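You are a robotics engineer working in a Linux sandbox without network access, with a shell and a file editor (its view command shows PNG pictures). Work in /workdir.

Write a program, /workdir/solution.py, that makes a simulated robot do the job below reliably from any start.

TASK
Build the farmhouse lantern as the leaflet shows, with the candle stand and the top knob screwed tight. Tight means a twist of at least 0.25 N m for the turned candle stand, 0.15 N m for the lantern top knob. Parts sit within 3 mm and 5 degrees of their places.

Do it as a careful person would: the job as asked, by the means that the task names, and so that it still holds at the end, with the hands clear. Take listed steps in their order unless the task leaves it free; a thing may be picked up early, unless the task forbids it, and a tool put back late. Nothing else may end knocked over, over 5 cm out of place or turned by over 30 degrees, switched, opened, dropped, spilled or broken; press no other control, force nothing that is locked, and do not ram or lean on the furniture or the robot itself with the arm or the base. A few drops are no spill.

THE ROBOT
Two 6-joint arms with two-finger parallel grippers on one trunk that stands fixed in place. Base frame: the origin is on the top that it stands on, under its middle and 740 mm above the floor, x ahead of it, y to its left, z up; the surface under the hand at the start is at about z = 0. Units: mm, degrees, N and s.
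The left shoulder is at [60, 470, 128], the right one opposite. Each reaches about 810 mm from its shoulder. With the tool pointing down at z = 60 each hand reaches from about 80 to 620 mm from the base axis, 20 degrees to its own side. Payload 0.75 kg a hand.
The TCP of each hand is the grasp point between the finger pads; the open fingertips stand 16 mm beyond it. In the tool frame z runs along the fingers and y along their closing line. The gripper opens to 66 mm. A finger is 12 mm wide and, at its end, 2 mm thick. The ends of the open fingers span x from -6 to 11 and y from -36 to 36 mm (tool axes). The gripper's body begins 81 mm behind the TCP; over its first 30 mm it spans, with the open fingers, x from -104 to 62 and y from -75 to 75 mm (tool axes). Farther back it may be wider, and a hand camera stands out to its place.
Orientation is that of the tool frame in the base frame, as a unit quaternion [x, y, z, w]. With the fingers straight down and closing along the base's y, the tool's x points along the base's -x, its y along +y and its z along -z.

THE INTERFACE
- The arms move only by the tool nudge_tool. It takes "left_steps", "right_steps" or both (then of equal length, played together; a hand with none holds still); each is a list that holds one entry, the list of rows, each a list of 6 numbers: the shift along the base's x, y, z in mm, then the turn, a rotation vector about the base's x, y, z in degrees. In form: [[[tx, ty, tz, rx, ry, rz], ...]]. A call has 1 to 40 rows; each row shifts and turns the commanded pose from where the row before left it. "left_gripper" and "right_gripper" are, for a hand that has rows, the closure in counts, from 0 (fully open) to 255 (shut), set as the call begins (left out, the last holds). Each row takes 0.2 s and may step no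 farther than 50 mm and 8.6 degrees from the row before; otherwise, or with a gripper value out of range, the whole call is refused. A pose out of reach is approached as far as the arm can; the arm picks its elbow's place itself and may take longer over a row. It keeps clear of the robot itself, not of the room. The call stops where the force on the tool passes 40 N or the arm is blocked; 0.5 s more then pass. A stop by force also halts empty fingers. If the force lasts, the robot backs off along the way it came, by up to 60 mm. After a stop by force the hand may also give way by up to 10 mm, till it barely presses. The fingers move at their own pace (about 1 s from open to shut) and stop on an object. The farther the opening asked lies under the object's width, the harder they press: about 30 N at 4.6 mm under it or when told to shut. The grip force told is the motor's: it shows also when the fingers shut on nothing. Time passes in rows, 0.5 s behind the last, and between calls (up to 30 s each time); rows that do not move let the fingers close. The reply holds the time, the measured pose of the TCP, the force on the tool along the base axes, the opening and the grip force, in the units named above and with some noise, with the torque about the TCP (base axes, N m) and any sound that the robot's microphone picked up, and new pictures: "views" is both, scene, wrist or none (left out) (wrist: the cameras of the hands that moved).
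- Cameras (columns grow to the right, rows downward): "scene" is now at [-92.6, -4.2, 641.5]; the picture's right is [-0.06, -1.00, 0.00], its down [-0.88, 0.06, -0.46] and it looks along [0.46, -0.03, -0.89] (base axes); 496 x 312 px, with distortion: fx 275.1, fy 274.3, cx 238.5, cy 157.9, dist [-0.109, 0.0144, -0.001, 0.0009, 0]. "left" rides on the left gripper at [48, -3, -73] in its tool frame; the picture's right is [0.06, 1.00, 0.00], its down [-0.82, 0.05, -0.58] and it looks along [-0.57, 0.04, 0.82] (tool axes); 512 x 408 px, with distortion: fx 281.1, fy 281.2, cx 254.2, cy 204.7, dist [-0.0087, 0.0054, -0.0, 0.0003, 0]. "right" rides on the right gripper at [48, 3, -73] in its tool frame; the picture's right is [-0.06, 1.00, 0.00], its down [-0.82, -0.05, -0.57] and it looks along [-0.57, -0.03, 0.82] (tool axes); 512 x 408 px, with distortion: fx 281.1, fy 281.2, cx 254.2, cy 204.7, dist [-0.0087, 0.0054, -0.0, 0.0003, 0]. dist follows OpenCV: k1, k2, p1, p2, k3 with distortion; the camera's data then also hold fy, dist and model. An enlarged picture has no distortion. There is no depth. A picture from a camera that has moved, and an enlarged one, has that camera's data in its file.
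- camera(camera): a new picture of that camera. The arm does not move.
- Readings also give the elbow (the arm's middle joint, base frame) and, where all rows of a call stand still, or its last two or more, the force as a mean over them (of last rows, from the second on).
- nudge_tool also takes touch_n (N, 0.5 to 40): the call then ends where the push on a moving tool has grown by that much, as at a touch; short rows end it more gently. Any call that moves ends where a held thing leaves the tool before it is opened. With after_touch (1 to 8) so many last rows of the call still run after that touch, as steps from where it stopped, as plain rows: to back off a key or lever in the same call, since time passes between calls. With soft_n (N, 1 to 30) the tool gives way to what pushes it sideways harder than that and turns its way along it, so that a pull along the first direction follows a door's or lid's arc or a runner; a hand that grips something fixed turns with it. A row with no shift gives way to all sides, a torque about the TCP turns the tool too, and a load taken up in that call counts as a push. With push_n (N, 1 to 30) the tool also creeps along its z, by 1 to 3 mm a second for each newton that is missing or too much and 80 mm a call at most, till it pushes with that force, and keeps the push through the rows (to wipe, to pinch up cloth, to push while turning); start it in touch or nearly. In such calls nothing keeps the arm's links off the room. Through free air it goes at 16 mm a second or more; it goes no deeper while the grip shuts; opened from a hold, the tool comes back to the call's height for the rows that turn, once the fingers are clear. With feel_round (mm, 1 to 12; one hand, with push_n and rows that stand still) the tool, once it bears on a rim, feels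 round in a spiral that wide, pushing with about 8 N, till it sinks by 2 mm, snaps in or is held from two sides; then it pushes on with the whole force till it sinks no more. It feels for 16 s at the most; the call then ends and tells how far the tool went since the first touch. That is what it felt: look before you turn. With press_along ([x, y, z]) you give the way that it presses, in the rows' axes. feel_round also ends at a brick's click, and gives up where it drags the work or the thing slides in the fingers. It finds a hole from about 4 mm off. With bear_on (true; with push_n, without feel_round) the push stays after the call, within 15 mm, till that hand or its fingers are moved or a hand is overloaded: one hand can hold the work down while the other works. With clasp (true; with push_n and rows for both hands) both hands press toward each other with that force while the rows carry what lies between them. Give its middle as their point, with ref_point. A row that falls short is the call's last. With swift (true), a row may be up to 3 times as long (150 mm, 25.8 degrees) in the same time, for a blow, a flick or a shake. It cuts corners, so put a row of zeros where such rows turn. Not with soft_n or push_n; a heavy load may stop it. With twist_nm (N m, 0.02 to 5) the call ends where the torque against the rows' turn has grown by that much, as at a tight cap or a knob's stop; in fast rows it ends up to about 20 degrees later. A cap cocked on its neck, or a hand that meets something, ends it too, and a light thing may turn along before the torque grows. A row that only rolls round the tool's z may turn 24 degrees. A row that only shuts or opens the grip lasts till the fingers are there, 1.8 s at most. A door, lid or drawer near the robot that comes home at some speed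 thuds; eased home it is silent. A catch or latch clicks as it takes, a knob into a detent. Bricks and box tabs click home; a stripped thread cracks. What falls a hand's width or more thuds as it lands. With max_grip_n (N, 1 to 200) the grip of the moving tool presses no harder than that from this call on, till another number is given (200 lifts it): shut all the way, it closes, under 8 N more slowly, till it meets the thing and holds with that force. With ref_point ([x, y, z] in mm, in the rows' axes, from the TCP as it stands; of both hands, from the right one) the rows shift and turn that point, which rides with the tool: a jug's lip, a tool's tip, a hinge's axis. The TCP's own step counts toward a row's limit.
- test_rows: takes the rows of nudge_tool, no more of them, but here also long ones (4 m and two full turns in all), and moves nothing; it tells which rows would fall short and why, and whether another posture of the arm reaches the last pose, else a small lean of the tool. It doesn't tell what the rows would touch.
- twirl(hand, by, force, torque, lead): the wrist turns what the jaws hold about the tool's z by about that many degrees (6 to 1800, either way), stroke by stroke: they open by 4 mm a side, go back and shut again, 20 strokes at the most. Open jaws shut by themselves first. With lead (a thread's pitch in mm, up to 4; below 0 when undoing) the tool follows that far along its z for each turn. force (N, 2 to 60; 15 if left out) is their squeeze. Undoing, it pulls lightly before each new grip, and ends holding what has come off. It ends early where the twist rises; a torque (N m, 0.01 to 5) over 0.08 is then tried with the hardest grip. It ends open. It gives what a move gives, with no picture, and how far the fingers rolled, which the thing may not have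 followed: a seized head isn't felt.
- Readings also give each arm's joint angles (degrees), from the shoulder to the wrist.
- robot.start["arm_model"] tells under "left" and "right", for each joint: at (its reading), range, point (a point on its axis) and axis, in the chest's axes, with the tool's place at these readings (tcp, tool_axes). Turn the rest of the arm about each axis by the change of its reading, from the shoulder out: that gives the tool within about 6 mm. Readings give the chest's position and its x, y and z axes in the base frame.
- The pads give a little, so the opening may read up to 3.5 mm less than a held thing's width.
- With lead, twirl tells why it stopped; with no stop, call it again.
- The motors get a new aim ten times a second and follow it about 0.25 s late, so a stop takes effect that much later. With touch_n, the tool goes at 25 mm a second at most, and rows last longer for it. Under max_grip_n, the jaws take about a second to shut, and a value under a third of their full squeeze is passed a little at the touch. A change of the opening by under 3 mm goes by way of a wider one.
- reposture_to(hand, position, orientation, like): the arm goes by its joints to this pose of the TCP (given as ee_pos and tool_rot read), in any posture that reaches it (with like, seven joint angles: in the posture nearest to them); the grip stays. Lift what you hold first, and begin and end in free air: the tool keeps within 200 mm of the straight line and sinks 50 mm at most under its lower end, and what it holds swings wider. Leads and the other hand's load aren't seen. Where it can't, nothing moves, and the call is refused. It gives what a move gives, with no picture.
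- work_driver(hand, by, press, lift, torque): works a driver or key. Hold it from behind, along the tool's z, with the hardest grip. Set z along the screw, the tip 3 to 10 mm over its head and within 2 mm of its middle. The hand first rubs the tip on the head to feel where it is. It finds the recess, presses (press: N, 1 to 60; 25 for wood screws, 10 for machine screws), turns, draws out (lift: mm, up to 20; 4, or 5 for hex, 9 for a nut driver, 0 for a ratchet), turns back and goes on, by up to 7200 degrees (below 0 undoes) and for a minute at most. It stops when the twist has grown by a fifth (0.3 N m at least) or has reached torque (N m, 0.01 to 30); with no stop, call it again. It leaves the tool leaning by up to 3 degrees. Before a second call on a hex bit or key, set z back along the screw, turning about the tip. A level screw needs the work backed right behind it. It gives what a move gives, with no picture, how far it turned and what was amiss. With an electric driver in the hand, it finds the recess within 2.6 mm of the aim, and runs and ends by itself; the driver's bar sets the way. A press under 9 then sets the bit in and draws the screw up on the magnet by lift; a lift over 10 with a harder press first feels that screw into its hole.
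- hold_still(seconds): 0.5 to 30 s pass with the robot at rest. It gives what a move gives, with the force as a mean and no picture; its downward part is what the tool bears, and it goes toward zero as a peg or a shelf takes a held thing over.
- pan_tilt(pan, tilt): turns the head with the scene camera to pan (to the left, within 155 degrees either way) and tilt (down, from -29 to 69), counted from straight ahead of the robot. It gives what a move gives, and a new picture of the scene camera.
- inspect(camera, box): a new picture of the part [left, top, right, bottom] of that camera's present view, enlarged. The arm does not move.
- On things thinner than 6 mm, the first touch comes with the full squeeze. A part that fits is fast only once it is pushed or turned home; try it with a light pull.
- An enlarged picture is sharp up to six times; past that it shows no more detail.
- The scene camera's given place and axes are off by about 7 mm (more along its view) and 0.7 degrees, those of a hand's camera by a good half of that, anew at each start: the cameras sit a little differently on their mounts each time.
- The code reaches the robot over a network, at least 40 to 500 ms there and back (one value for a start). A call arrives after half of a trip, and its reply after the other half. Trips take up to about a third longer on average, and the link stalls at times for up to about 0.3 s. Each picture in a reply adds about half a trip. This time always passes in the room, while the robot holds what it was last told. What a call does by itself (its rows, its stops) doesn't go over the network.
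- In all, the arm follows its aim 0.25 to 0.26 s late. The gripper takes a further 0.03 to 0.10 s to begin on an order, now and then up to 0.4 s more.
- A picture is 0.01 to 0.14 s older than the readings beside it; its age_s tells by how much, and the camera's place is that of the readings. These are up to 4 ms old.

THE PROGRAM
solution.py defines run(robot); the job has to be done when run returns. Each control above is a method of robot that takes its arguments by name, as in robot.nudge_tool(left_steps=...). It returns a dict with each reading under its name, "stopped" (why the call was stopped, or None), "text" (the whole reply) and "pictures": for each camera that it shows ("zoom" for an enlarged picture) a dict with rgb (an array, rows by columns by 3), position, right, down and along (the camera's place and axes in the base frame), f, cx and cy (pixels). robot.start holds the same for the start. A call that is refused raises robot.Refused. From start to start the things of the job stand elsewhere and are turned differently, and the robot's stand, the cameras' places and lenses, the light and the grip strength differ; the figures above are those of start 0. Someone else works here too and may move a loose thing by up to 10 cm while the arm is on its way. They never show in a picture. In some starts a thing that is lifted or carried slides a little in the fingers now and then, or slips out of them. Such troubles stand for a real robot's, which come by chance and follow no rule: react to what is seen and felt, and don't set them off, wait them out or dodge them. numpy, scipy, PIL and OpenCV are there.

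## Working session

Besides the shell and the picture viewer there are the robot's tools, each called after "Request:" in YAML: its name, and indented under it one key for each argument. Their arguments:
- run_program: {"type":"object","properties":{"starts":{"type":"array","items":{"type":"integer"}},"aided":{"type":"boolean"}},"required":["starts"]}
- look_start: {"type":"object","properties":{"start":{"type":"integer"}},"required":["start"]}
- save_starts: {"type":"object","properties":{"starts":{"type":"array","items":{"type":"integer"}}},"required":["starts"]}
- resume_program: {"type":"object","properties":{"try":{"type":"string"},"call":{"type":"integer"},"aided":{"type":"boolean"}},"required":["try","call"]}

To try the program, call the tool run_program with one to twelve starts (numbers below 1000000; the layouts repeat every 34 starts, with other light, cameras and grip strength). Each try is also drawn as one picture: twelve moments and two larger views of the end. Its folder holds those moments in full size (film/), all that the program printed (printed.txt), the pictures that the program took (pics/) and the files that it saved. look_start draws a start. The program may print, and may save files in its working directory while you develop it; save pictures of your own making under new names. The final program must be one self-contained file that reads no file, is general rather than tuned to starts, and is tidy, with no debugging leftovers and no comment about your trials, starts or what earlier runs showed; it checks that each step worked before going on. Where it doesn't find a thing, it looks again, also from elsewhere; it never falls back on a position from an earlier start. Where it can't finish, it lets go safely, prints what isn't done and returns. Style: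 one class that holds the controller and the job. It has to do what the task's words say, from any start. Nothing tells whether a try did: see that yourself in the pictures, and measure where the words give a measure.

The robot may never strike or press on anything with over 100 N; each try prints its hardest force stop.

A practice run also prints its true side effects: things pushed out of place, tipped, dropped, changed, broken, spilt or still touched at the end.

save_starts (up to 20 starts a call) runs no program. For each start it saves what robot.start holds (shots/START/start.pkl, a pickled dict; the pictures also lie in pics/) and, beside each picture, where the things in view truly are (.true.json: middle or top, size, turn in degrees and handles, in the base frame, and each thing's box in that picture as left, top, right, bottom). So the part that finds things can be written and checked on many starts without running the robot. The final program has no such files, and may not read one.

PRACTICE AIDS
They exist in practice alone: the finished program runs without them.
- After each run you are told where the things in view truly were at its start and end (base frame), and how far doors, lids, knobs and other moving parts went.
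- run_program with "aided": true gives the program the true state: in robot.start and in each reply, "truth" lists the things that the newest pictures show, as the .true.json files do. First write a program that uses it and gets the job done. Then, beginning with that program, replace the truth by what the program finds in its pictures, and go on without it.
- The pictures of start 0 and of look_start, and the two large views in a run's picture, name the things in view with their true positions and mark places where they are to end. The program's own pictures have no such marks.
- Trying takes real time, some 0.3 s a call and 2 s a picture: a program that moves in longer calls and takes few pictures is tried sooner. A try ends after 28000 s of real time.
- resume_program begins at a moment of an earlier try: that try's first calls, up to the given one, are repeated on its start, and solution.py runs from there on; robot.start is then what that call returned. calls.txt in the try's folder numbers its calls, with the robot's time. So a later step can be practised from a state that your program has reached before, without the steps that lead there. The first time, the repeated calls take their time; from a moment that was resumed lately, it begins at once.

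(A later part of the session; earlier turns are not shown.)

```bash
cd /workdir && cat src/c_vis.py src/d_arm.py
```

```text
# ---------------------------------------------------------------- seeing

class Node:
    """Something with a pose: a part, a hand or a camera. It rides on its parent."""

    def __init__(self, name, pose, shape=None, parent=None):
        self.name, self.local, self.shape, self.parent = name, pose, shape, parent
        self.pivot = np.zeros(3)  # the point about which a fit turns it

    @property
    def pose(self):
        return self.local if self.parent is None else self.parent.pose @ self.local

    @pose.setter
    def pose(self, pose):
        self.local = pose if self.parent is None else inverse(self.parent.pose) @ pose

    @property
    def place(self):
        return self.pose[:3, 3]

    @property
    def size(self):
        return np.linalg.norm(self.shape.corners - self.shape.middle, axis=1).max()

    def may_hide(self, middle, size, eye):
        """Whether the node comes near the lines of sight to a ball of that size."""
        own = apply(self.pose, self.shape.middle) - eye
        share = np.clip(own @ (middle - eye) / np.sum((middle - eye) ** 2), 0, 1)
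        return np.linalg.norm(own - share * (middle - eye)) < self.size + size

    def attach(self, parent):
        pose, self.parent = self.pose, parent
        self.pose = pose

    def chain(self):
        return [self] + ([] if self.parent is None else self.parent.chain())


class View:
    """A picture without distortion, and the camera that took it."""

    def __init__(self, picture, camera):
        self.camera = camera
        self.f, self.middle = picture["f"], np.array([picture["cx"], picture["cy"]])
        self.rgb = np.ascontiguousarray(picture["rgb"])
        self.size = np.array(self.rgb.shape[1::-1])
        self.image = cv2.GaussianBlur(np.sqrt(self.rgb.astype(np.float32) + 8) * 20, (0, 0), 0.8)
        self._strengths = None

    def project(self, points):
        local = apply(inverse(self.camera.pose), points)
        depth = np.maximum(local[..., 2], 1.0)
        return local[..., :2] / depth[..., None] * self.f + self.middle, depth

    def rays(self, pixels):
        pixels = np.atleast_2d(pixels)
        return np.c_[(pixels - self.middle) / self.f, np.ones(len(pixels))] @ self.camera.pose[:3, :3].T

    def on_plane(self, pixels, height):
        rays = self.rays(pixels)
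        return self.camera.place + rays * ((height - self.camera.place[2]) / rays[:, 2:])

    def inside(self, pixels, margin=3):
        return np.all((pixels >= margin) & (pixels <= self.size - 1 - margin), axis=-1)

    def sample(self, pixels, image=None):
        pixels = pixels.astype(np.float32)
        return cv2.remap(self.image if image is None else image, pixels[..., 0], pixels[..., 1],
                         cv2.INTER_LINEAR, borderMode=cv2.BORDER_REPLICATE)

    def silhouette(self, body, margin=0):
        """The pixels that the body's convex hull covers, widened by the margin."""
        mask = np.zeros(self.size[::-1], np.uint8)
        hull = cv2.convexHull(np.round(self.project(apply(body.pose, body.shape.corners))[0]).astype(np.int32))
        cv2.fillConvexPoly(mask, hull, 1)
        if margin:
            cv2.polylines(mask, [hull], True, int(margin > 0), 2 * abs(margin))
        return mask > 0

    def tint(self, body):
        """Log red / green, log green / blue and log brightness of the brighter pixels that the body covers."""
        colours = self.rgb[self.silhouette(body)].astype(float)
        if not len(colours):
            return np.zeros(3)
        logs = np.log(np.median(colours[np.argsort(colours.sum(axis=1))[int(0.6 * len(colours)):]], axis=0) + 1)
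        return np.r_[-np.diff(logs), logs.mean()]

    def blank(self, body):
        """Takes the edges that a body accounts for out of further searches."""
        mask = self.silhouette(body, 2)
        for strength in self.strengths():
            strength[mask] = 0

    def strengths(self):
        """For each of twelve directions, how clearly an edge runs across it, from 0 to 1."""
        if self._strengths is None:
            gx, gy = (cv2.Sobel(self.image, cv2.CV_32F, *d, scale=1 / 8) for d in ((1, 0), (0, 1)))
            xx, xy, yy = (cv2.GaussianBlur((a * b).sum(axis=2), (0, 0), 0.7) for a, b in ((gx, gx), (gx, gy), (gy, gy)))
            size = np.sqrt(xx + yy)
            ridge = size / (size + 1.0 + cv2.GaussianBlur(size, (0, 0), 5.0))
            self._strengths = []
            for angle in np.arange(12) * np.pi / 12:
                c, s = np.float32(np.cos(angle)), np.float32(np.sin(angle))
                share = (c * c * xx + 2 * c * s * xy + s * s * yy) / (xx + yy + 1e-6)
                self._strengths.append(ridge * (share ** 4 - 0.27))
        return self._strengths


class Outline:
    """The edges of a body that one view should show, and the edges found near them."""

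    def __init__(self, view, body, others=()):
        self.view, self.body = view, body
        pose, eye = body.pose, view.camera.place
        own_eye = apply(inverse(pose), eye)
        points, tangents, valid = body.shape.edges(own_eye)
        pixels, depth = view.project(apply(pose, points))
        valid = valid & view.inside(pixels) & (depth > 15)
        valid &= np.linalg.norm(np.cross(tangents, unit(own_eye - points)), axis=1) > 0.25
        index = np.flatnonzero(valid)
        index = index[~body.shape.hides(points[index], own_eye)]
        middle, size = apply(pose, body.shape.middle), body.size
        for other in others:
            if other is not body and len(index) and other.may_hide(middle, size, eye):
                into = inverse(other.pose)
                index = index[~other.shape.hides(apply(into @ pose, points[index]), apply(into, eye))]
        self.index, self.points = index, points[index]
        along = view.project(apply(pose, self.points + 0.1 * tangents[index]))[0] - pixels[index]
        self.normals = unit(along[:, ::-1] * [1, -1])
        self.pixels, self.scale = pixels[index], view.f / depth[index]
        self.found = self.quality = None

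    def scores(self, low, high):
        """The mean edge strength under the outline for each whole-pixel shift from low to high."""
        strengths, size = self.view.strengths(), np.subtract(high, low) + 1
        total = np.zeros(size[::-1], np.float32)
        bins = np.round(np.arctan2(self.normals[:, 1], self.normals[:, 0]) * 12 / np.pi).astype(int) % 12
        width, height = self.view.size
        for (u, v), b in zip((np.round(self.pixels).astype(int) + low).tolist(), bins.tolist()):
            u0, v0, u1, v1 = max(u, 0), max(v, 0), min(u + size[0], width), min(v + size[1], height)
            if u1 > u0 and v1 > v0:
                total[v0 - v:v1 - v, u0 - u:u1 - u] += strengths[b][v0:v1, u0:u1]
        return total / max(len(bins), 1)

    def snap(self, reach):
        """Takes the shift within reach (mm) that best lays the outline on the picture's edges."""
        span = int(np.clip(reach * np.median(self.scale), 2, 150))
        scores = self.scores((-span, -span), (span, span))
        grid = np.arange(-span, span + 1) / span
        scores *= 1 - 0.12 * (grid[None] ** 2 + grid[:, None] ** 2)
        shift = np.array(np.unravel_index(scores.argmax(), scores.shape)[::-1]) - span
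        self.found = ((self.pixels + shift) * self.normals).sum(axis=1)[:, None]
        self.quality = np.ones_like(self.found)

    def search(self, reach):
        """Finds up to three edges across each point of the outline, within reach (mm)."""
        span = np.clip(reach * np.median(self.scale), 2.5, 40)
        across = np.arange(-span - 1, span + 1.01, 0.5)
        line = self.pixels[:, None] + across[:, None] * self.normals[:, None]
        sideways = self.normals[:, None, ::-1] * [1, -1]
        colours = sum(self.view.sample(line + k * sideways) for k in (-2.4, -1.2, 0, 1.2, 2.4)) / 5
        slope = np.linalg.norm(colours[:, 2:] - colours[:, :-2], axis=2)
        left, middle, right = slope[:, :-2], slope[:, 1:-1], slope[:, 2:]
        peaks = np.where((middle > left) & (middle >= right) & self.view.inside(line[:, 2:-2], 1), middle, 0)
        offsets = across[2:-2] + 0.25 * (right - left) / np.maximum(2 * middle - left - right, 1e-6)
        best = np.argsort(-peaks, axis=1)[:, :3]
        peaks = np.take_along_axis(peaks, best, axis=1)
        self.found = (self.pixels * self.normals).sum(axis=1)[:, None] + np.take_along_axis(offsets, best, axis=1)
        self.quality = peaks ** 2 / (peaks ** 2 + 1.0) * np.sqrt(peaks / (peaks[:, :1] + 1e-6))

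    def misses(self, width):
        """How far (mm) each point lies from its likeliest edge, and how much that edge counts."""
        pixels = self.view.project(apply(self.body.pose, self.points))[0]
        misses = (self.found - (pixels * self.normals).sum(axis=1)[:, None]) / self.scale[:, None]
        spread = np.maximum(width, 0.8 / self.scale)[:, None]
        weights = self.quality / (1 + (misses / spread) ** 2) ** 2
        rows, best = np.arange(len(misses)), weights.argmax(axis=1)
        return misses[rows, best], weights[rows, best]

    def gradients(self):
        """The points in the room, and for each the way in which a move changes its miss."""
        points, camera = apply(self.body.pose, self.points), self.view.camera.pose
        local = apply(inverse(camera), points)
        inward = -(self.normals * local[:, :2]).sum(axis=1) / local[:, 2]
        return points, np.c_[self.normals, inward] @ camera[:3, :3].T

    @property
    def strength(self):
        return float(self.scores((-1, -1), (1, 1)).max()) if len(self.points) else 0.0

    @property
    def support(self):
        """The share of the outline that lies on edges of the picture."""
        if self.found is None or not len(self.points):
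            return 0.0
        return float(np.mean(self.misses(0.5)[1] > 0.3))


def fit(pairs, free, others=(), reach=0.0, widths=(2.5, 1.2, 0.6, 0.35), first=None):
    """Moves the free nodes till the bodies' outlines lie on the edges in their views.

    pairs holds (view, body); free gives for each node how far its pose may be off, as six standard deviations
    along and about its parent's axes; reach (mm) is how far to search at first, and first holds a step for the first
    node to begin with. Returns the outlines."""
    nodes = list(free)
    start = {node: node.local @ frame(node.pivot) for node in nodes}
    stiffness = np.concatenate([1 / np.square(np.asarray(free[node], float)) for node in nodes])
    outlines = []
    if first is not None:
        nodes[0].local = stepped(start[nodes[0]], first) @ frame(-nodes[0].pivot)
    for width in ((None,) if reach else ()) + tuple(widths):
        outlines = [Outline(view, body, others) for view, body in pairs]
        usable = [outline for outline in outlines if len(outline.points) >= 6]
        for outline in usable:
            outline.snap(reach) if width is None else outline.search(2 * width)
        for _ in range(4):
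            drift = np.concatenate([step_between(start[node], node.local @ frame(node.pivot)) for node in nodes])
            matrix, vector = np.diag(stiffness), -stiffness * drift
            for outline in usable:
                misses, weights = outline.misses(1e3 if width is None else width)
                points, ways = outline.gradients()
                rows = np.zeros((len(points), 6 * len(nodes)))
                for i, node in enumerate(nodes):
                    sign = (node in outline.body.chain()) - (node in outline.view.camera.chain())
                    if sign:
                        axes = sign * (node.parent.pose[:3, :3] if node.parent else np.eye(3))
                        levers = np.radians(np.cross(points - apply(node.pose, node.pivot), ways))
                        rows[:, 6 * i:6 * i + 6] = np.c_[ways @ axes, levers @ axes]
                noise = 0.12 ** 2 + (0.4 / outline.scale) ** 2 + (3.0 if width is None else width / 3) ** 2
                weights = weights / noise * min(1.0, 60 / len(points))
                matrix += (rows.T * weights) @ rows
                vector += rows.T @ (weights * misses)
            for node, step in zip(nodes, np.linalg.solve(matrix, vector).reshape(-1, 6)):
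                node.local = stepped(node.local @ frame(node.pivot), step) @ frame(-node.pivot)
    return outlines


def fit_anew(pairs, node, spread, others=(), reach=0.0, tries=10):
    """Fits one node from several first guesses, since like edges lie side by side, and keeps the best fit."""
    before, fits = node.local, []
    guesses = np.random.default_rng(0).normal(size=(tries // 2, 6)) * np.minimum(spread, [2, 2, 2, 5, 5, 5])
    for first in np.vstack([np.zeros(6), guesses, -guesses]):
        node.local = before
        outlines = fit(pairs, {node: spread}, others, reach, (1.6, 0.8, 0.4), first)
        drift = step_between(before @ frame(node.pivot), node.local @ frame(node.pivot)) / spread
        matches = np.concatenate([outline.misses(0.3)[1] for outline in outlines if outline.found is not None] + [np.zeros(10)])
        fits.append((matches.mean() - 0.004 * drift @ drift, step_between(before @ frame(node.pivot), node.local @ frame(node.pivot))))
    node.local = before
    return fit(pairs, {node: spread}, others, 0, (0.6, 0.35), max(fits, key=lambda item: item[0])[1])


def overhead(pictures, camera, f=640.0):
    """Joins pictures of the scene camera into one view that looks straight down from where it stands."""
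    down = Node(camera.name, frame(camera.place, np.array([[0.0, -1, 0], [-1, 0, 0], [0, 0, -1]])))
    down.attach(camera)
    middle, size = np.array([1.2, 1.35]) * f, (int(2.4 * f), int(1.3 * f))
    total = np.zeros(size[::-1] + (4,), np.float32)
    for picture in pictures:
        rows, columns = (np.minimum(np.arange(n), np.arange(n)[::-1]) + 1.0 for n in picture["rgb"].shape[:2])
        weights = np.outer(rows, columns)[..., None]
        warp = lens(f, *middle) @ down.local[:3, :3].T @ inverse(lens(picture["f"], picture["cx"], picture["cy"]))
        total += cv2.warpPerspective(np.dstack([picture["rgb"] * weights, weights]).astype(np.float32), warp, size)
    rgb = total[..., :3] / np.maximum(total[..., 3:], 1e-3)
    return View({"rgb": rgb.astype(np.uint8), "f": f, "cx": middle[0], "cy": middle[1]}, down)


def lens(f, cx, cy):
    return np.array([[f, 0, cx], [0, f, cy], [0, 0, 1]])


def spot(view, shape, rests, area, spacing, count=6):
    """The poses in the area (x from, to, y from, to) at which a shape's outline best matches the view.

    rests holds the poses that it may have at the origin. Returns up to count of them, well apart, best first."""
    middle = np.array([0, 0, shape.middle[2]])
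    found = []
    for x, y, rest in itertools.product(np.arange(area[0] + spacing / 2, area[1] + spacing / 2, spacing),
                                        np.arange(area[2] + spacing / 2, area[3] + spacing / 2, spacing), rests):
        body = Node("guess", shifted(rest, [x, y, 0]), shape)
        anchor = apply(body.pose, middle)
        pixel = view.project(anchor)[0]
        if not view.inside(pixel, -20):
            continue
        outline = Outline(view, body)
        cell = view.project(anchor + box([-0.55 * spacing, 0.55 * spacing], [-0.55 * spacing, 0.55 * spacing], [0]))[0]
        low, high = (np.clip(np.round(corner - pixel), -150, 150).astype(int) for corner in (cell.min(0), cell.max(0)))
        scores = outline.scores(low, high) * min(1.0, len(outline.points) / 30)
        shift = np.array(np.unravel_index(scores.argmax(), scores.shape)[::-1]) + low
        found.append((scores.max(), shifted(body.pose, view.on_plane(pixel + shift, anchor[2])[0] - anchor)))
    best = []
    for _, pose in sorted(found, key=lambda item: -item[0]):
        if all(np.linalg.norm(apply(pose, middle) - apply(other, middle)) > 12 for other in best):
            best.append(pose)
            if len(best) == count:
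                break
    return best

# ---------------------------------------------------------------- the arms

def camera_pose(picture):
    left, _, right = np.linalg.svd(np.c_[picture["right"], picture["down"], picture["along"]])
    return frame(picture["position"], left @ right)


def tool(heading, tilt, roll=0.0):
    """The tool's axes when its fingers lean from straight down toward the heading."""
    return rot_z(heading) @ rot_y(180 - np.asarray(tilt)) @ rot_z(roll)


def backed(pose, distance):
    return pose @ frame([0, 0, -distance])


class Arm:
    """The kinematics of one arm, with what has been learnt of its errors, and its latest readings."""

    UPPER, FOREARM, WRIST = np.array([60.0, 0, 300]), 300.0, 199.7
    LOW, HIGH = np.array([-168, -95, 20, -165, 12, -168]), np.array([168, 62, 168, 165, 121, 168])
    PLAY = np.array([0.1, 0.65, 0.36, 0.1, 0.12, 0.05])  # how far a joint's aim has to lead it against friction
    # the errors: six of the joints, then the hand's on the wrist, then the arm's place in the scene camera's world
    ERRORS = np.r_[np.zeros(8), 2.0, np.zeros(6)]
    ERROR_SPREAD = np.array([1, 1, 1.2, 2.5, 2, 2.5, 1, 1, 1, 0.3, 0.3, 0.01, 8, 8, 1])

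    def __init__(self, name, start):
        side = 1 if name == "left" else -1
        self.name, self.side, self.shoulder = name, side, np.array([60.0, 470 * side, 128])
        self.errors, self.bias = self.ERRORS.copy(), np.zeros(6)
        self.hand, self.load = Node(name, np.eye(4)), None
        self.read(start)
        self.aim = self.joints
        self.lens = start["pictures"][name]
        self.camera = Node(name, inverse(self.links(self.joints)[2]) @ camera_pose(self.lens), parent=self.hand)
        self.home = self.reading_for(frame([230, 520 * side, 330], tool(0, 10)))

    def read(self, reply):
        joints = np.delete(reply[f"{self.name}_joint angles"], 2) * [-self.side, 1, 1, -self.side, 1, -self.side]
        places = self.links(joints + np.vstack([np.zeros(6), np.eye(6) * 0.01]))[2][:, :3, 3]
        slopes = (places[1:] - places[0]) / 0.01
        self.joints = joints + slopes @ np.linalg.solve(slopes.T @ slopes + np.eye(3) * 2,
                                                        reply[f"{self.name}_ee_pos"] - places[0])
        self.opening, self.squeeze = reply[f"{self.name}_grip_width"], reply[f"{self.name}_gripper_force"]
        self.force, self.torque = (np.array(reply[f"{self.name}_{key}"]) for key in ("contact_force", "torque"))
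        self.hand.pose, self.hand.shape = self.pose_at(self.joints), hand_shape(round(self.opening))

    def links(self, joints):
        """The elbow, the wrist and the tool's pose as the robot reckons them."""
        waist, shoulder, elbow, twist, bend, roll = np.moveaxis(joints, -1, 0)
        upper = rot_z(waist) @ rot_y(shoulder)
        fore = upper @ rot_y(elbow - 90)
        axes = fore @ rot_x(twist) @ rot_y(bend) @ rot_x(roll) @ rot_y(90)
        middle = self.shoulder + upper @ self.UPPER
        wrist = middle + self.FOREARM * fore[..., 0]
        return middle, wrist, frame(wrist + self.WRIST * axes[..., 2], axes)

    def reading_for(self, pose):
        """The joint angles for a pose as the robot reckons it; NaN where it is out of reach."""
        x, y, z = np.moveaxis(pose[..., :3, 3] - self.WRIST * pose[..., :3, 2] - self.shoulder, -1, 0)
        upper, radial = np.linalg.norm(self.UPPER), np.hypot(x, y)
        span = np.hypot(radial, z)
        span = np.where((span < upper + self.FOREARM - 8) & (radial > 100), span, np.nan)
        crook = np.arctan2(self.UPPER[0], self.UPPER[2])
        shoulder = np.arctan2(radial, z) - crook - np.arccos((upper ** 2 + span ** 2 - self.FOREARM ** 2) / (2 * upper * span))
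        elbow = np.pi + crook - np.arccos((upper ** 2 + self.FOREARM ** 2 - span ** 2) / (2 * upper * self.FOREARM))
        waist, shoulder, elbow = np.degrees([np.arctan2(y, x), shoulder, elbow])
        rest = rot_y(90 - shoulder - elbow) @ rot_z(-waist) @ pose[..., :3, :3] @ rot_y(-90)
        twist, bend, roll = np.degrees([np.arctan2(rest[..., 1, 0], -rest[..., 2, 0]),
                                        np.arccos(np.clip(rest[..., 0, 0], -1, 1)),
                                        np.arctan2(rest[..., 0, 1], rest[..., 0, 2])])
        return np.stack([waist, shoulder, elbow, twist, bend, roll], axis=-1)

    def pose_at(self, joints):
        """Where the hand truly is at these readings."""
        pose = self.links(joints + self.errors[:6])[2] @ stepped(np.eye(4), self.errors[6:12])
        return stepped(shifted(pose, self.errors[12:]), self.bias)

    def joints_for(self, pose):
        """The readings at which the hand truly has the pose."""
        pose = shifted(stepped(pose, -self.bias), -self.errors[12:]) @ inverse(stepped(np.eye(4), self.errors[6:12]))
        return self.reading_for(pose) - self.errors[:6]

    def strain(self, joints):
        """How awkward postures are: 0 at ease, infinite where the arm cannot take them."""
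        _, _, elbow, twist, bend, roll = np.moveaxis(joints, -1, 0)
        excess = np.maximum([(70 - elbow) / 17, (35 - bend) / 12, (bend - 100) / 12, (np.abs(twist) - 45) / 60,
                             (np.abs(roll) - 90) / 50], 0)
        within = ((joints > self.LOW) & (joints < self.HIGH)).all(axis=-1)
        return np.where(within, (excess ** 2).sum(axis=0), np.inf)

    def rows(self, path):
        """The rows that lead the joints along a path, ahead of their friction, and then leave them at rest."""
        lead, last, aims = np.zeros(6), self.aim, [self.aim]
        for joints in path:
            lead = np.clip(lead + 4 * (joints - last), -self.PLAY, self.PLAY)
            aims.append(joints + lead)
            last = joints
        poses = self.links(np.array(aims + [aims[-1], aims[-1], last]))[2]
        return np.array([step_between(start, end) for start, end in zip(poses, poses[1:])])

    def paced(self, corners, speed):
        """Postures, one for each row, along straight lines between corners; the arm starts and stops softly."""
        fine = np.vstack([np.linspace(a, b, 12, endpoint=False) for a, b in zip(corners, corners[1:])] + [corners[-1]])
        poses = self.links(fine)[2]
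        steps = np.array([step_between(a, b) for a, b in zip(poses, poses[1:])])
        lengths = np.max([np.linalg.norm(steps[:, :3], axis=1) / 32, np.linalg.norm(steps[:, 3:], axis=1) / 5.8,
                          np.abs(np.diff(fine, axis=0)).max(axis=1) / 8], axis=0)
        along = np.r_[0, np.cumsum(lengths + 1e-9)] / speed
        count = int(along[-1] + 2.5)
        pace = np.minimum(np.minimum(np.arange(count) + 0.5, np.arange(count)[::-1] + 0.3) / 2, 1)
        marks = np.cumsum(pace) / pace.sum() * along[-1]
        return np.stack([np.interp(marks, along, column) for column in fine.T], axis=1)

    def line(self, start, end):
        """Postures on the straight way between two poses of the hand."""
        step = step_between(start, end)
        count = int(max(np.linalg.norm(step[:3]) / 15, np.linalg.norm(step[3:]) / 5)) + 2
        return self.joints_for(np.array([stepped(start, step * share) for share in np.linspace(0, 1, count)]))

    def body_points(self, joints, opening, carrying):
        """Points all over the hand, its load and the links at each posture, and the room that each needs."""
        hand = hand_shape(round(opening)).cloud
        spare = [np.clip((8 - hand[:, 2]) * 0.06, 0, 5)]
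        if carrying and self.load:
            hand = np.vstack([hand, apply(self.load.local, self.load.shape.cloud)])
            spare.append(np.zeros(len(self.load.shape.cloud)))
        elbow, wrist, _ = self.links(joints)
        shares = np.linspace(0, 1, 11)[:, None]
        links = [elbow[:, None] + shares * (end - elbow)[:, None] for end in (wrist, (elbow + self.shoulder) / 2)]
        return np.hstack([apply(self.pose_at(joints), hand)] + links), np.concatenate(spare + [np.full(22, 30.0)])
```

```bash
cd /workdir && sed -n 1,300p src/e_job.py
```

```text
# ---------------------------------------------------------------- the job

PAD = np.array([3.5, 0, 10.0])  # the place between the fingertips at which parts are held
LYING = np.array([[0.0, 0, 1], [-1, 0, 0], [0, -1, 0]])
TABLE = (0, 700, -660, 700)
FIXED = 0.01
ON_TABLE = [30, 30, FIXED, FIXED, FIXED, 10]
SCENE_SPREAD = [7, 7, 15, 0.7, 0.7, 0.7]
HAND_SPREAD = [2, 2, 2, 0.3, 0.3, 0.3]
# log red / green, log green / blue and log brightness, less those of the lantern's floor; then how far they may be off
TINTS = {"votive": (-0.19, -0.12, 0.59, 0.09), "block": (-0.04, -0.03, -0.13, 0.12), "roof": (-0.28, -0.29, 0.49, 0.12),
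         "ring": (-0.3, 0.08, 0.0, 0.22), "bead": (-0.1, 0.03, 0.38, 0.09), "stand": (-0.24, -0.24, 0.63, 0.1),
         "knob": (-0.24, -0.23, 0.6, 0.09), "rib": (-0.24, -0.24, 0.8, 0.15)}


# For each part: what its place is reckoned from and how high over that it sits; the height and the width at which
# it is held; how high over its seat it enters its guide, and how high it has to be to pass over everything.
Part = collections.namedtuple("Part", "support seat grip width entry clear")
PARTS = {"dish": Part("floor", FLOOR_TOP, 11, 3, 14, 14), "stand": Part("floor", FLOOR_TOP + 3.5, 47, 58, 10.5, 13),
         "votive": Part("stand", 40, 31, 34, 14, 14), "chimney": Part("stand", 46.3, 46, 49, 8, 51),
         "rib": Part("floor", FLOOR_TOP - 20, None, 12.4, 20, 20), "block": Part("floor", 196.2, 11, 58, 13, 13),
         "roof": Part("block", 19, 12.5, 24, 49, 49), "ring": Part("block", 22, 9, 55, 15, 46),
         "bead": Part("block", 37, 11, 25, 31, 31), "knob": Part("block", 57, 24, 31, 11, 11)}
STEPS = ["dish", "stand", "votive", "chimney", "rib", "rib", "rib", "rib", "block", "roof", "ring", "bead", "knob"]
SEARCH_ORDER = ["rib", "stand", "roof", "block", "votive", "dish", "chimney", "ring", "knob", "bead"]
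IN_HAND = [3, 0.7, 3, 2, 5, 2]
STANDOFF = 70  # how far back along its fingers a hand waits and looks


@functools.lru_cache(maxsize=None)
def grasps(name):
    """The hand's poses on a part, in its frame: [like grasps, kinds], and what speaks against each kind."""
    if name == "rib":
        heights, tilts, sides = np.array(list(itertools.product((48, 64, 81, 100, 120), range(40, 131, 10), (0, 1)))).T
        slopes = np.degrees(np.arctan(np.interp(heights, np.convolve(RIB_HEIGHTS, [0.5, 0.5], "valid"),
                                                np.diff(RIB_MIDDLES) / np.diff(RIB_HEIGHTS))))
        points = np.c_[np.interp(heights, RIB_HEIGHTS, RIB_MIDDLES), 0 * heights, heights]
        axes = rot_y(slopes) @ tool(90 + 180 * sides, tilts)
        axes = np.concatenate([axes, axes @ rot_z(180)])
        poses = frame(np.tile(points, (2, 1)), axes) @ frame(-PAD)
        return poses[None], np.tile(((heights - 90) / 50) ** 2, 2)
    tilts = np.arange(-30, 81, 10)
    poses = frame(PARTS[name].grip * UP, tool(0, tilts))
    drawbacks = ((tilts - 25) / 35) ** 2
    if name == "dish":
        poses = np.concatenate([frame([0, 44.5 * side, PARTS[name].grip], tool(0, tilts)) for side in (1, -1)])
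        drawbacks = np.tile(drawbacks, 2)
    turns = turned(range(0, 360, 90 if name == "block" else 15))
    return turns[:, None] @ poses @ frame(-PAD), drawbacks


def turned(angles):
    return frame(rotation=rot_z(np.array(angles, float)))


def opening_for(name, spare):
    return min(PARTS[name].width + 2 * spare, 66)


class Mishap(Exception):
    """A step did not go as planned."""


class LanternBuilder:
    """Holds the robot, all that is known of the things on the table, and the steps of the job."""

    def __init__(self, robot):
        self.robot = robot
        self.left, self.right = self.arms = [Arm(name, robot.start) for name in ("left", "right")]
        self.scene = self.scene_lens = self.floor = None
        self.fixtures = [Node("pole", frame(), SHAPES["pole"])]
        self.fixtures += [Node("plinth", frame(arm.shoulder * [1, 1, 0]), SHAPES["plinth"]) for arm in self.arms]
        self.loose, self.built, self.casts = [], [], {}
        self.random = np.random.default_rng(0)

    @property
    def bodies(self):
        return self.fixtures + self.loose + self.built

    @property
    def trays(self):
        return [body for body in self.fixtures if body.name == "tray"]

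    def part(self, name):
        """The part of that name in the lantern, if it is there."""
        return next((body for body in self.built if body.name == name), None)

    # ------------------------------------------------------------ moving

    def call(self, control, **arguments):
        reply = getattr(self.robot, control)(**arguments)
        if "left_ee_pos" in reply:
            for arm in self.arms:
                arm.read(reply)
                if arm.load and (arm.opening < PARTS[arm.load.name].width / 2 or "left the tool" in (reply["stopped"] or "")):
                    body, arm.load, arm.aim = arm.load, None, arm.joints
                    self.forget(body)
                    raise Mishap(f"the {body.name} slipped out of the fingers")
        return reply

    def drive(self, paths, opening=None, pressing=False, **options):
        """Plays a path of postures for each arm, and learns from where it ends, unless it is pressing on something."""
        rows = {arm: arm.rows(path) for arm, path in paths.items()}
        count = max(map(len, rows.values()))
        rows = np.array([np.vstack([own, np.zeros((count - len(own), 6))]) for own in rows.values()])
        shares = np.maximum(np.linalg.norm(rows[..., :3], axis=2) / 49, np.linalg.norm(rows[..., 3:], axis=2) / 8.5)
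        shares = shares.max(axis=0).astype(int) + 1
        rows = np.repeat(rows / shares[:, None], shares, axis=1)
        if opening is not None:
            options.update({f"{arm.name}_gripper": int(np.clip(255 - opening * 255 / 66, 0, 255)) for arm in paths})
        for first in range(0, rows.shape[1], 40):
            steps = {f"{arm.name}_steps": [own[first:first + 40].tolist()] for arm, own in zip(paths, rows)}
            stopped = self.call("nudge_tool", **steps, **options)["stopped"]
            if stopped:
                break
        for arm, path in paths.items():
            trust = 1 if stopped else 0 if pressing else 1 if np.abs(path[-1] - arm.aim).max() > 4 else 0.55
            arm.aim = path[-1] + trust * (arm.joints - path[-1])
        return stopped

    def glide(self, arm, pose, speed=0.6, **options):
        """Moves the hand straight to a pose."""
        corners = arm.line(arm.pose_at(arm.aim), pose)
        if not np.isfinite(corners).all() or np.abs(np.diff(corners, axis=0)).max() > 45:
            raise Mishap(f"the {arm.name} hand cannot go straight there")
        return self.drive({arm: arm.paced(corners, speed)}, **options)

    def settle(self, arm, pose, within, point=PAD):
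        """Brings the hand to a pose in free air, and corrects till a point that rides on it is within (mm) sideways."""
        for _ in range(4):
            if self.glide(arm, pose):
                raise Mishap(f"the {arm.name} hand met something")
            miss = apply(arm.hand.pose, point) - apply(pose, point)
            if np.hypot(miss[0], miss[1]) < within and abs(miss[2]) < 1.5:
                break

    def grip(self, arm, opening):
        """Sets the fingers and waits till they are there."""
        rows = int(abs(arm.opening - opening) / 14) + 3
        self.call("nudge_tool", **{f"{arm.name}_steps": [[[0.0] * 6] * rows],
                                   f"{arm.name}_gripper": int(np.clip(255 - opening * 255 / 66, 0, 255))})

    def gaps(self, arm, joints, opening, carrying=False, close=(), without=(), ground=TRAY_BED):
        """The narrowest gap between the arm and anything else at each posture.

        Gaps to the close bodies, whose places are known well, count sixfold, and so does then that to the ground."""
        points, spare = arm.body_points(joints, opening, carrying)
        gaps = np.minimum((points[..., 2] - ground - spare).min(axis=1) * (6 if close else 1), SIGHT)
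        low, high = points.min(axis=1), points.max(axis=1)
        for body in self.bodies:
            if body is arm.load or body in without:
                continue
            corners = apply(body.pose, body.shape.corners)
            start, end = corners.min(axis=0) - 2 * SIGHT, corners.max(axis=0) + 2 * SIGHT
            near = np.flatnonzero(((high > start) & (low < end)).all(axis=1) & (gaps > 0))
            posture, point = np.nonzero(((points[near] > start) & (points[near] < end)).all(axis=2))
            if len(point):
                distances = body.shape.distance(apply(inverse(body.pose), points[near[posture], point]))
                np.minimum.at(gaps, near[posture], (distances - spare[point]) * (6 if body in close else 1))
        return gaps

    def costs(self, arm, stages, opening, **room):
        """How good each of a stack of manoeuvres is; stages holds a stack of poses for each of their stages."""
        joints = arm.joints_for(np.array(stages))
        costs = arm.strain(joints).max(axis=0)
        costs[np.abs(np.diff(joints, axis=0)).max(axis=(0, -1), initial=0) > 70] = np.inf
        gaps = np.full(costs.shape, float(SIGHT))
        for stage in joints:
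            left = np.flatnonzero(np.isfinite(costs) & (gaps > 1))
            for part in np.array_split(left, len(left) // 200 + 1):
                if len(part):
                    gaps.flat[part] = np.minimum(gaps.flat[part], self.gaps(arm, stage.reshape(-1, 6)[part], opening, **room))
        return np.where(gaps > 1, costs + (np.maximum(12 - gaps, 0) / 5) ** 2, np.inf)

    def route(self, arm, goal, opening):
        """Corners of a free way from the present posture to the goal, by way of random postures where needed."""
        ends = np.array([arm.aim, goal])
        end_gaps, end_places = self.gaps(arm, ends, opening, True), arm.pose_at(ends)[:, :3, 3]

        def free(start, end):
            joints = np.linspace(start, end, int(np.abs(end - start).max() / 2) + 2)
            away = np.linalg.norm(arm.pose_at(joints)[:, None, :3, 3] - end_places, axis=2)
            needed = np.minimum((np.minimum(end_gaps, 8) - 2 + 0.12 * away).min(axis=1), 20)
            return (self.gaps(arm, joints, opening, True) >= needed).all()

        if free(*ends):
            return ends
        for spread in (0.5, 1.0, 1.5):
            between = ends[0] + self.random.random((120, 1)) * (ends[1] - ends[0]) - [0, 15 * spread, 0, 0, 0, 0]
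            between += self.random.normal(size=(120, 6)) * [20, 20, 20, 20, 20, 15] * spread
            between = between[arm.strain(between) < 6]
            nodes = np.vstack([ends, between[self.gaps(arm, between, opening, True) > 22]])
            lengths = np.linalg.norm((nodes[:, None] - nodes) * [1.5, 1.5, 1.2, 0.6, 0.6, 0.4], axis=2) + 10
            tested = np.zeros(lengths.shape, bool)
            for _ in range(120):
                previous, way = dijkstra(lengths, indices=1, return_predecessors=True)[1], [0]
                while way[-1] != 1 and previous[way[-1]] >= 0:
                    way.append(previous[way[-1]])
                for a, b in zip(way, way[1:]):
                    if not tested[a, b] and not free(nodes[a], nodes[b]):
                        lengths[a, b] = lengths[b, a] = 0
                        break
                    tested[a, b] = tested[b, a] = True
                else:
                    if way[-1] == 1:
                        return nodes[way]
                    break
        raise Mishap(f"no free way for the {arm.name} arm")

    def travel(self, arm, goal, opening=None):
        """Takes an arm to a posture, clear of everything. The other arm makes room first."""
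        other = self.arms[arm is self.left]
        if goal is not arm.home and np.abs(other.joints - other.home).max() > 10:
            self.travel(other, other.home)
        corners = self.route(arm, goal, max(arm.opening, opening or 0))
        if self.drive({arm: arm.paced(corners, 0.8 if arm.load else 1.0)}, opening):
            raise Mishap(f"the {arm.name} arm met something on its way")

    # ------------------------------------------------------------ looking

    def picture(self, camera, points, margin=12.0):
        """An enlarged view of those of the points that the camera can see."""
        wide = {arm.camera: arm.lens for arm in self.arms}.get(camera, self.scene_lens)
        size, local = np.array(wide["rgb"].shape[1::-1]), apply(inverse(camera.pose), points)
        depth = np.maximum(local[:, 2:], 20)
        slopes = np.clip(local[:, :2] / depth, -1.1, 1.1)
        squared = (slopes ** 2).sum(axis=1, keepdims=True)
        pixels = slopes * (1 + wide["dist"][0] * squared + wide["dist"][1] * squared ** 2) * wide["f"] + [wide["cx"], wide["cy"]]
        spare = margin * wide["f"] / depth
        low, high = np.clip((pixels - spare).min(axis=0), 0, size), np.clip((pixels + spare).max(axis=0), 0, size)
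        half = size / 2 * max(((high - low) / size).max(), 1 / 6)
        middle = np.clip((low + high) / 2, half, size - half)
        reply = self.call("inspect", camera=camera.name, box=np.r_[middle - half, middle + half].round(1).tolist())
        return View(reply["pictures"]["zoom"], camera)

    def picture_of(self, camera, bodies, margin=12.0):
        return self.picture(camera, np.vstack([apply(body.pose, body.shape.corners) for body in bodies]), margin)

    def fit(self, pairs, free, **options):
        """Fits outlines, with all known things and both hands in the way."""
        return fit(pairs, free, self.bodies + [arm.hand for arm in self.arms], **options)

    def fit_anew(self, pairs, node, spread, reach=0.0, tries=10):
        return fit_anew(pairs, node, np.array(spread), self.bodies + [arm.hand for arm in self.arms], reach, tries)

    def tiles(self):
        boxes = [[left, top, left + 145, top + 91] for top in (30, 105, 180) for left in (0, 117, 234, 351)]
        return [self.call("inspect", camera="scene", box=tile)["pictures"]["zoom"] for tile in boxes]

    def ground(self, place):
        """The height of what a thing at this place stands on."""
        inside = [(np.abs(apply(inverse(tray.pose), place)[:2]) < [150, 130]).all() for tray in self.trays]
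        return TRAY_BED if any(inside) else 0.0

    def likeness(self, outline):
        """How well a fitted outline and the colour within it match the body, from 0 to about 0.4."""
        view, body = outline.view, outline.body
        score = outline.strength * min(1.0, len(outline.points) / 30)
        if body.name in TINTS and view.camera.name in self.casts:
            *tint, leeway = TINTS[body.name]
            off = np.linalg.norm((view.tint(body) - self.casts[view.camera.name] - tint) * [1, 1, 0.3])
            score *= 1.2 / (1 + (off / leeway / (1 if view.camera.name == "scene" else 2)) ** 4)
        return score

    def crowded(self, body):
        """Whether the body would stand where something else is."""
        points = apply(body.pose, body.shape.middle + (body.shape.cloud - body.shape.middle) * 0.5)
        points = np.vstack([points, points * [1, 1, 0] + 9 * UP])
        return any(other.shape.distance(apply(inverse(other.pose), points)).min() < -1
                   for other in self.bodies)

    def find(self, name, view, rests, area, spacing, rough=None, widths=(2.5, 1.2, 0.6)):
        """The likeliest place of a thing that lies on the table or in a tray, and its likeness."""
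        best = (0.0, None)
        for pose in spot(rough or view, SHAPES[name], rests, area, spacing, 20 if name in ("knob", "bead") else 6):
            body = Node(name, pose, SHAPES[name])
            if not rough:
                middle = apply(pose, body.shape.middle)
                body.pose = shifted(pose, (view.camera.place - middle) * self.ground(middle) / (view.camera.place - middle)[2])
            likeness = self.likeness(fit([(view, body)], {body: ON_TABLE}, widths=widths)[0])
            if likeness > best[0] and (rough or not self.crowded(body)):
                best = (likeness, body)
        return best

    def overview(self):
        """A fine and a rough view of the whole table from above."""
        tiles = self.tiles()
        return overhead(tiles, self.scene), overhead(tiles, self.scene, 260.0)

    def survey(self):
        """Finds everything on the table, and with it the true place of the scene camera."""
        self.drive({arm: arm.paced([arm.aim, arm.home], 1.0) for arm in self.arms}, 66)
        self.scene_lens = self.call("pan_tilt", pan=0, tilt=58)["pictures"]["scene"]
        self.scene = Node("scene", camera_pose(self.scene_lens))
        view, rough = self.overview()
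        pose = spot(rough, SHAPES["floor"], turned(range(0, 90, 5)), (60, 540, -240, 300), 160, 1)[0]
        self.floor = Node("floor", pose, SHAPES["floor"])
        free = {self.scene: SCENE_SPREAD, self.floor: ON_TABLE}
        if fit([(view, self.floor)], free, widths=(5, 2.5, 1.2, 0.6))[0].support < 0.6:
```

```bash
cd /workdir && sed -n 301,600p src/e_job.py
```

```text
            raise Mishap("the lantern floor was not found")
        self.built = [self.floor]
        self.casts["scene"] = view.tint(self.floor)
        for body in self.fixtures[1:] + [self.floor]:
            rough.blank(body)
        for name, rests, area, spacing, least in (
                ("leaflet", turned(range(-12, 13, 4)), (460, 620, -200, 280), 80, 0.25),
                ("tray", turned(np.arange(-15, 16, 2.5)), (220, 460, 180, 500), 160, 0.2),
                ("tray", turned(np.arange(-15, 16, 2.5)), (220, 460, -480, -160), 160, 0.2)):
            likeness, body = self.find(name, view, rests, area, spacing, rough, (6, 3, 1.5))
            if likeness > least:
                self.fixtures.append(body)
        self.find_loose(view, ["rib"])
        known = [self.floor] + self.trays + self.loose
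        free = {self.scene: SCENE_SPREAD, **{body: ON_TABLE for body in known}}
        fit([(view, body) for body in known], free, widths=(3, 2, 1.2, 0.6, 0.35))
        self.find_loose(view, SEARCH_ORDER)

    def count(self, name):
        return sum(body.name == name for body in self.bodies)

    def forget(self, body):
        for group in (self.loose, self.built):
            if body in group:
                group.remove(body)

    def find_loose(self, view, names):
        """Searches the table for those of the named parts whose places are not known."""
        for body in self.bodies:
            if body.name not in ("tray", "pole"):
                view.blank(body)
        for name in names:
            for _ in range(STEPS.count(name) - self.count(name)):
                if name == "rib":
                    search = shifted(turned(range(-12, 13, 2)) @ frame(rotation=LYING), 8 * UP), (120, 360, 100, 580), 120
                else:
                    search = (turned(np.arange(0, 90, 7.5)), TABLE, 140) if name == "block" else (turned([0]), TABLE, 70)
                likeness, body = self.find(name, view, *search)
                if likeness > (0.25 if name in ("rib", "stand", "roof", "block") else 0.12):
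                    self.loose.append(body)
                    view.blank(body)

    def resurvey(self):
        """Looks whether the loose parts still are where they were, and searches for those that are not."""
        self.look_at_floor()
        view = self.overview()[0]
        for body in list(self.loose):
            trial = Node(body.name, body.pose, body.shape)
            outline = fit([(view, trial)], {trial: ON_TABLE}, reach=10, widths=(1.2, 0.6))[0]
            if self.likeness(outline) < 0.15 or np.linalg.norm(trial.place - body.place) > 6:
                self.forget(body)
        self.find_loose(view, SEARCH_ORDER)

    def look_at_floor(self):
        """Measures the floor anew with the scene camera and tells how far it has moved."""
        before = self.floor.place
        view = self.picture_of(self.scene, [self.floor])
        if self.fit([(view, self.floor)], {self.floor: ON_TABLE}, reach=6)[0].support < 0.5:
            view = self.picture_of(self.scene, [self.floor], 110)
            x, y, _ = before
            rests = frame(rotation=rot_z(np.arange(-45, 45, 3.0)) @ self.floor.pose[:3, :3])
            self.floor.pose = spot(view, self.floor.shape, rests, (x - 120, x + 120, y - 120, y + 120), 60, 1)[0]
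            self.fit([(view, self.floor)], {self.floor: ON_TABLE}, widths=(5, 2.5, 1.2))
            view = self.picture_of(self.scene, [self.floor])
            if self.fit([(view, self.floor)], {self.floor: ON_TABLE}, reach=6)[0].support < 0.4:
                raise Mishap("the lantern floor is out of sight")
        return np.linalg.norm(self.floor.place - before)

    # ------------------------------------------------------------ calibrating

    def calibrate_cameras(self):
        """Finds where each hand's camera sits from the edges of the fingers in its pictures."""
        pairs = {arm: [] for arm in self.arms}
        for opening in (66, 20):
            self.drive({arm: [arm.aim] * 4 for arm in self.arms}, opening)
            for arm in self.arms:
                fingers = Node("fingers", np.eye(4), finger_edges(arm.opening), arm.hand)
                pairs[arm].append((self.picture(arm.camera, apply(arm.hand.pose, fingers.shape.lines[:, 1]), 30), fingers))
        for arm in self.arms:
            fit(pairs[arm], {arm.camera: [3, 3, 3, 0.3, 0.3, 0.3]}, reach=9)

    def viewpoints(self, arm, count):
        """Postures, as unlike each other as may be, in which the hand's camera looks at the floor."""
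        heading, elevation, roll, distance = np.array(list(itertools.product(
            heading_of(self.floor.place - arm.shoulder) + np.arange(-60, 61, 30), (35, 50, 65, 80),
            (-100, -50, 0, 50, 100), (240, 310)))).T
        axes = tool(heading, 90 - elevation, roll) @ rot_y(25)
        poses = frame(self.floor.place - tool(heading, 90 - elevation)[..., 2] * distance[:, None]
                      - axes @ arm.camera.local[:3, 3], axes)
        joints = arm.joints_for(poses)
        joints = joints[arm.strain(joints) < 2]
        joints = joints[self.gaps(arm, joints, 66) >= SIGHT - 1]
        chosen = [joints[np.abs(joints - joints.mean(axis=0)).sum(axis=1).argmin()]]
        while len(chosen) < count:
            unlike = np.linalg.norm((joints[:, None] - chosen) * [2, 2, 2, 1, 1, 0.4], axis=2).min(axis=1)
            chosen.append(joints[unlike.argmax()])
        ordered = [chosen.pop(0)]
        while chosen:
            ordered.append(chosen.pop(int(np.abs(np.array(chosen) - ordered[-1]).max(axis=1).argmin())))
        return ordered

    def sight_floor(self, arm):
        """The hand's true pose, from a picture of the floor; None where that does not show it well."""
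        view, reckoned = self.picture_of(arm.camera, [self.floor], 45), arm.hand.pose
        best = (0.6, None)
        for angle in (0, 4, -4, 8, -8):
            arm.hand.pose = frame(self.floor.place, rot_z(angle)) @ shifted(reckoned, -self.floor.place)
            free = {arm.hand: [10, 10, 10, 3, 3, 3]}
            self.fit([(view, self.floor)], free, reach=45, widths=(8, 5, 3))
            support = self.fit([(view, self.floor)], free, reach=8)[0].support
            if support > best[0]:
                best = (support, arm.hand.pose)
                self.casts[arm.name] = view.tint(self.floor)
            if support > 0.72:
                break
        arm.hand.pose = reckoned
        return best[1]

    def solve_errors(self, sightings):
        """Fits the errors of both arms to pairs of readings and true poses."""
        def misses(values):
            terms = [((values.reshape(2, -1) - Arm.ERRORS) / Arm.ERROR_SPREAD).ravel(), (values[12:14] - values[27:29]) * 2]
            for arm, errors in zip(self.arms, values.reshape(2, -1)):
                arm.errors = errors.copy()
                for joints, true in sightings[arm]:
                    floor = frame(apply(inverse(true), self.floor.place))
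                    terms.append(step_between(true @ floor, arm.pose_at(joints) @ floor) / [0.7, 0.7, 0.7, 0.25, 0.25, 0.25])
            return np.concatenate(terms)

        result = least_squares(misses, np.r_[self.left.errors, self.right.errors], loss="soft_l1", f_scale=2, diff_step=None)
        return misses(result.x)

    def calibrate_arms(self):
        """Learns how the hands' true poses differ from the readings."""
        sightings = {arm: [] for arm in self.arms}
        for arm in self.arms:
            for _ in range(3):
                sightings[arm] = []
                for joints in self.viewpoints(arm, 7):
                    self.travel(arm, joints, 66)
                    true = self.sight_floor(arm)
                    if true is not None:
                        sightings[arm].append((arm.joints, true))
                        self.solve_errors(sightings)
                self.travel(arm, arm.home)
                if self.look_at_floor() < 1.5 and len(sightings[arm]) >= 5:
                    break
            else:
                raise Mishap(f"the {arm.name} arm could not be calibrated")
        return sightings

    # ------------------------------------------------------------ picking up and putting down

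    def pick_costs(self, arm, body, pose):
        """The cost of each grasp on the body if it lay at that pose."""
        own, hands = body.pose, pose @ grasps(body.name)[0]
        body.pose = pose
        costs = self.costs(arm, [hands, backed(hands, 30), backed(hands, STANDOFF)], opening_for(body.name, 9),
                           close=[body] + self.built, ground=self.ground(pose[:3, 3]))
        body.pose = own
        return costs + arm.strain(arm.joints_for(shifted(hands, 30 * UP))) / 2

    def put_costs(self, arm, body, seat, hands=None):
        hands = seat @ (grasps(body.name)[0] if hands is None else hands)
        return self.costs(arm, [hands, backed(hands, 40), shifted(hands, (PARTS[body.name].clear + 12) * UP)],
                          opening_for(body.name, 5), close=self.built, without=[body], ground=0)

    def best_carry(self, body, pose, seats):
        """The cheapest way to take a body from a pose to one of the seats: cost, arm, grasp and seat."""
        best = (np.inf, None, None, None)
        hands, drawbacks = grasps(body.name)
        for arm in self.arms:
            picks = self.pick_costs(arm, body, pose)
            for seat in seats if np.isfinite(picks).any() else ():
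                costs = picks.min(axis=0) + 1.5 * self.put_costs(arm, body, seat).min(axis=0) + drawbacks
                kind = costs.argmin()
                if costs[kind] < best[0]:
                    best = (costs[kind], arm, hands[picks[:, kind].argmin(), kind], seat)
        return best

    def sight_part(self, arm, body, reach, earlier=()):
        """Measures a part from the hand that is about to take it, with any earlier views of it. Returns the view."""
        view, before = self.picture_of(arm.camera, [body], reach + 4), body.pose
        body.pivot = body.shape.middle
        outline = self.fit_anew([(view, body)], body, [reach, reach, 2.5, 0.5, 0.5, 4], reach, 4)[0]
        if outline.support < 0.35 or outline.strength < 0.12:
            body.pose = before
            raise Mishap(f"the {body.name} is not where it was")
        view.camera = Node(arm.name, arm.camera.pose)
        if earlier:
            self.fit([(each, body) for each in (view, *earlier)], {body: [2, 2, 2, 0.5, 0.5, 2]}, widths=(1, 0.6, 0.35))
        return view

    def sight_load(self, arm):
        """Measures how the part sits in the fingers."""
        view = self.picture_of(arm.camera, [arm.load], 6)
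        self.fit_anew([(view, arm.load)], arm.load, IN_HAND, 3)
        return view

    def pick(self, arm, body, grasp):
        arm.bias = np.zeros(6)
        self.travel(arm, arm.joints_for(backed(body.pose @ grasp, STANDOFF)), opening_for(body.name, 9))
        view = self.sight_part(arm, body, 20)
        self.settle(arm, backed(body.pose @ grasp, 24), 2.5)
        self.sight_part(arm, body, 4, [view])
        self.settle(arm, body.pose @ grasp, 1.5)
        self.grip(arm, 0)
        if not PARTS[body.name].width - 6 < arm.opening < PARTS[body.name].width + 3:
            raise Mishap(f"the fingers did not get hold of the {body.name}")
        body.attach(arm.hand)
        body.pivot = apply(grasp, PAD)
        body.local = shifted(body.local, [0, -apply(body.local, body.pivot)[1], 0])
        arm.load = body
        self.glide(arm, shifted(arm.hand.pose, 30 * UP))
        self.sight_load(arm)

    def observe(self, arm, guides):
        """Measures the held part against what has been built; guides are the bodies that it is to meet."""
        load, reckoned = arm.load, arm.hand.pose
        near = self.sight_load(arm)
        wide = self.picture_of(arm.camera, guides + [self.floor], 6)
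        scene = Node("scene", self.scene.pose)
        far = self.picture(scene, np.vstack([apply(load.pose, load.shape.corners), load.place - 40 * UP]), 25)
        self.fit([(wide, body) for body in self.built if body.name not in ("dish", "chimney")],
                 {arm.hand: HAND_SPREAD}, widths=(4, 2.5, 1.2))
        free = {arm.hand: HAND_SPREAD, load: IN_HAND, scene: [1, 1, 1, 0.1, 0.1, 0.1]}
        outlines = self.fit([(view, body) for view in (near, wide, far) for body in self.built + [load]], free,
                            widths=(1.5, 0.8, 0.4))
        arm.bias = arm.bias + step_between(reckoned, arm.hand.pose)
        return outlines

    def aim_load(self, arm, seat):
        """The seat, turned about its axis as suits the arm best; like turns of a part all fit."""
        name = arm.load.name
        step = {"rib": 360, "block": 90}.get(name, 10)
        turns = turned(range(0, 360, step))
        costs = self.put_costs(arm, arm.load, seat, turns @ inverse(arm.load.local))
        if not np.isfinite(costs).any():
            raise Mishap(f"the {name} cannot be put in place as it is held")
        return turns[costs.argmin()]

    def holding(self, arm, pose, height):
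        """The hand's pose that has its load that high over a pose."""
        return shifted(pose, height * UP) @ inverse(arm.load.local)

    def lower(self, arm, seat, height, speed=0.05):
        """Lowers the load to that height over its seat, and tells how far it has stayed above that."""
        self.glide(arm, self.holding(arm, seat, height), speed, pressing=True)
        self.sight_load(arm)
        return arm.load.place[2] - seat[2, 3] - height

    def hover(self, arm, seat, height, within):
        self.settle(arm, self.holding(arm, seat, height), within, arm.load.local[:3, 3])

    def enter(self, arm, seat):
        """Brings the load over its seat and into its guide. Returns the seat as it is turned for this."""
        part = PARTS[arm.load.name]
        seat = seat @ self.aim_load(arm, seat)
        arm.bias = np.zeros(6)
        self.travel(arm, arm.joints_for(self.holding(arm, seat, part.clear + 12)))
        self.observe(arm, [])
        for _ in range(6):
            self.hover(arm, seat, part.entry + 5, 2.0)
            self.observe(arm, [])
            self.hover(arm, seat, part.entry + 3, 1.0)
            if self.lower(arm, seat, part.entry - 7) < 4:
                return seat
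            self.glide(arm, shifted(arm.pose_at(arm.aim), 12 * UP))
        raise Mishap(f"the {arm.load.name} does not go in")

    def release(self, arm, parent):
        body, arm.load = arm.load, None
        body.attach(parent)
        self.grip(arm, opening_for(body.name, 5))
        arm.aim = arm.joints
        self.glide(arm, backed(arm.hand.pose, 40))
```

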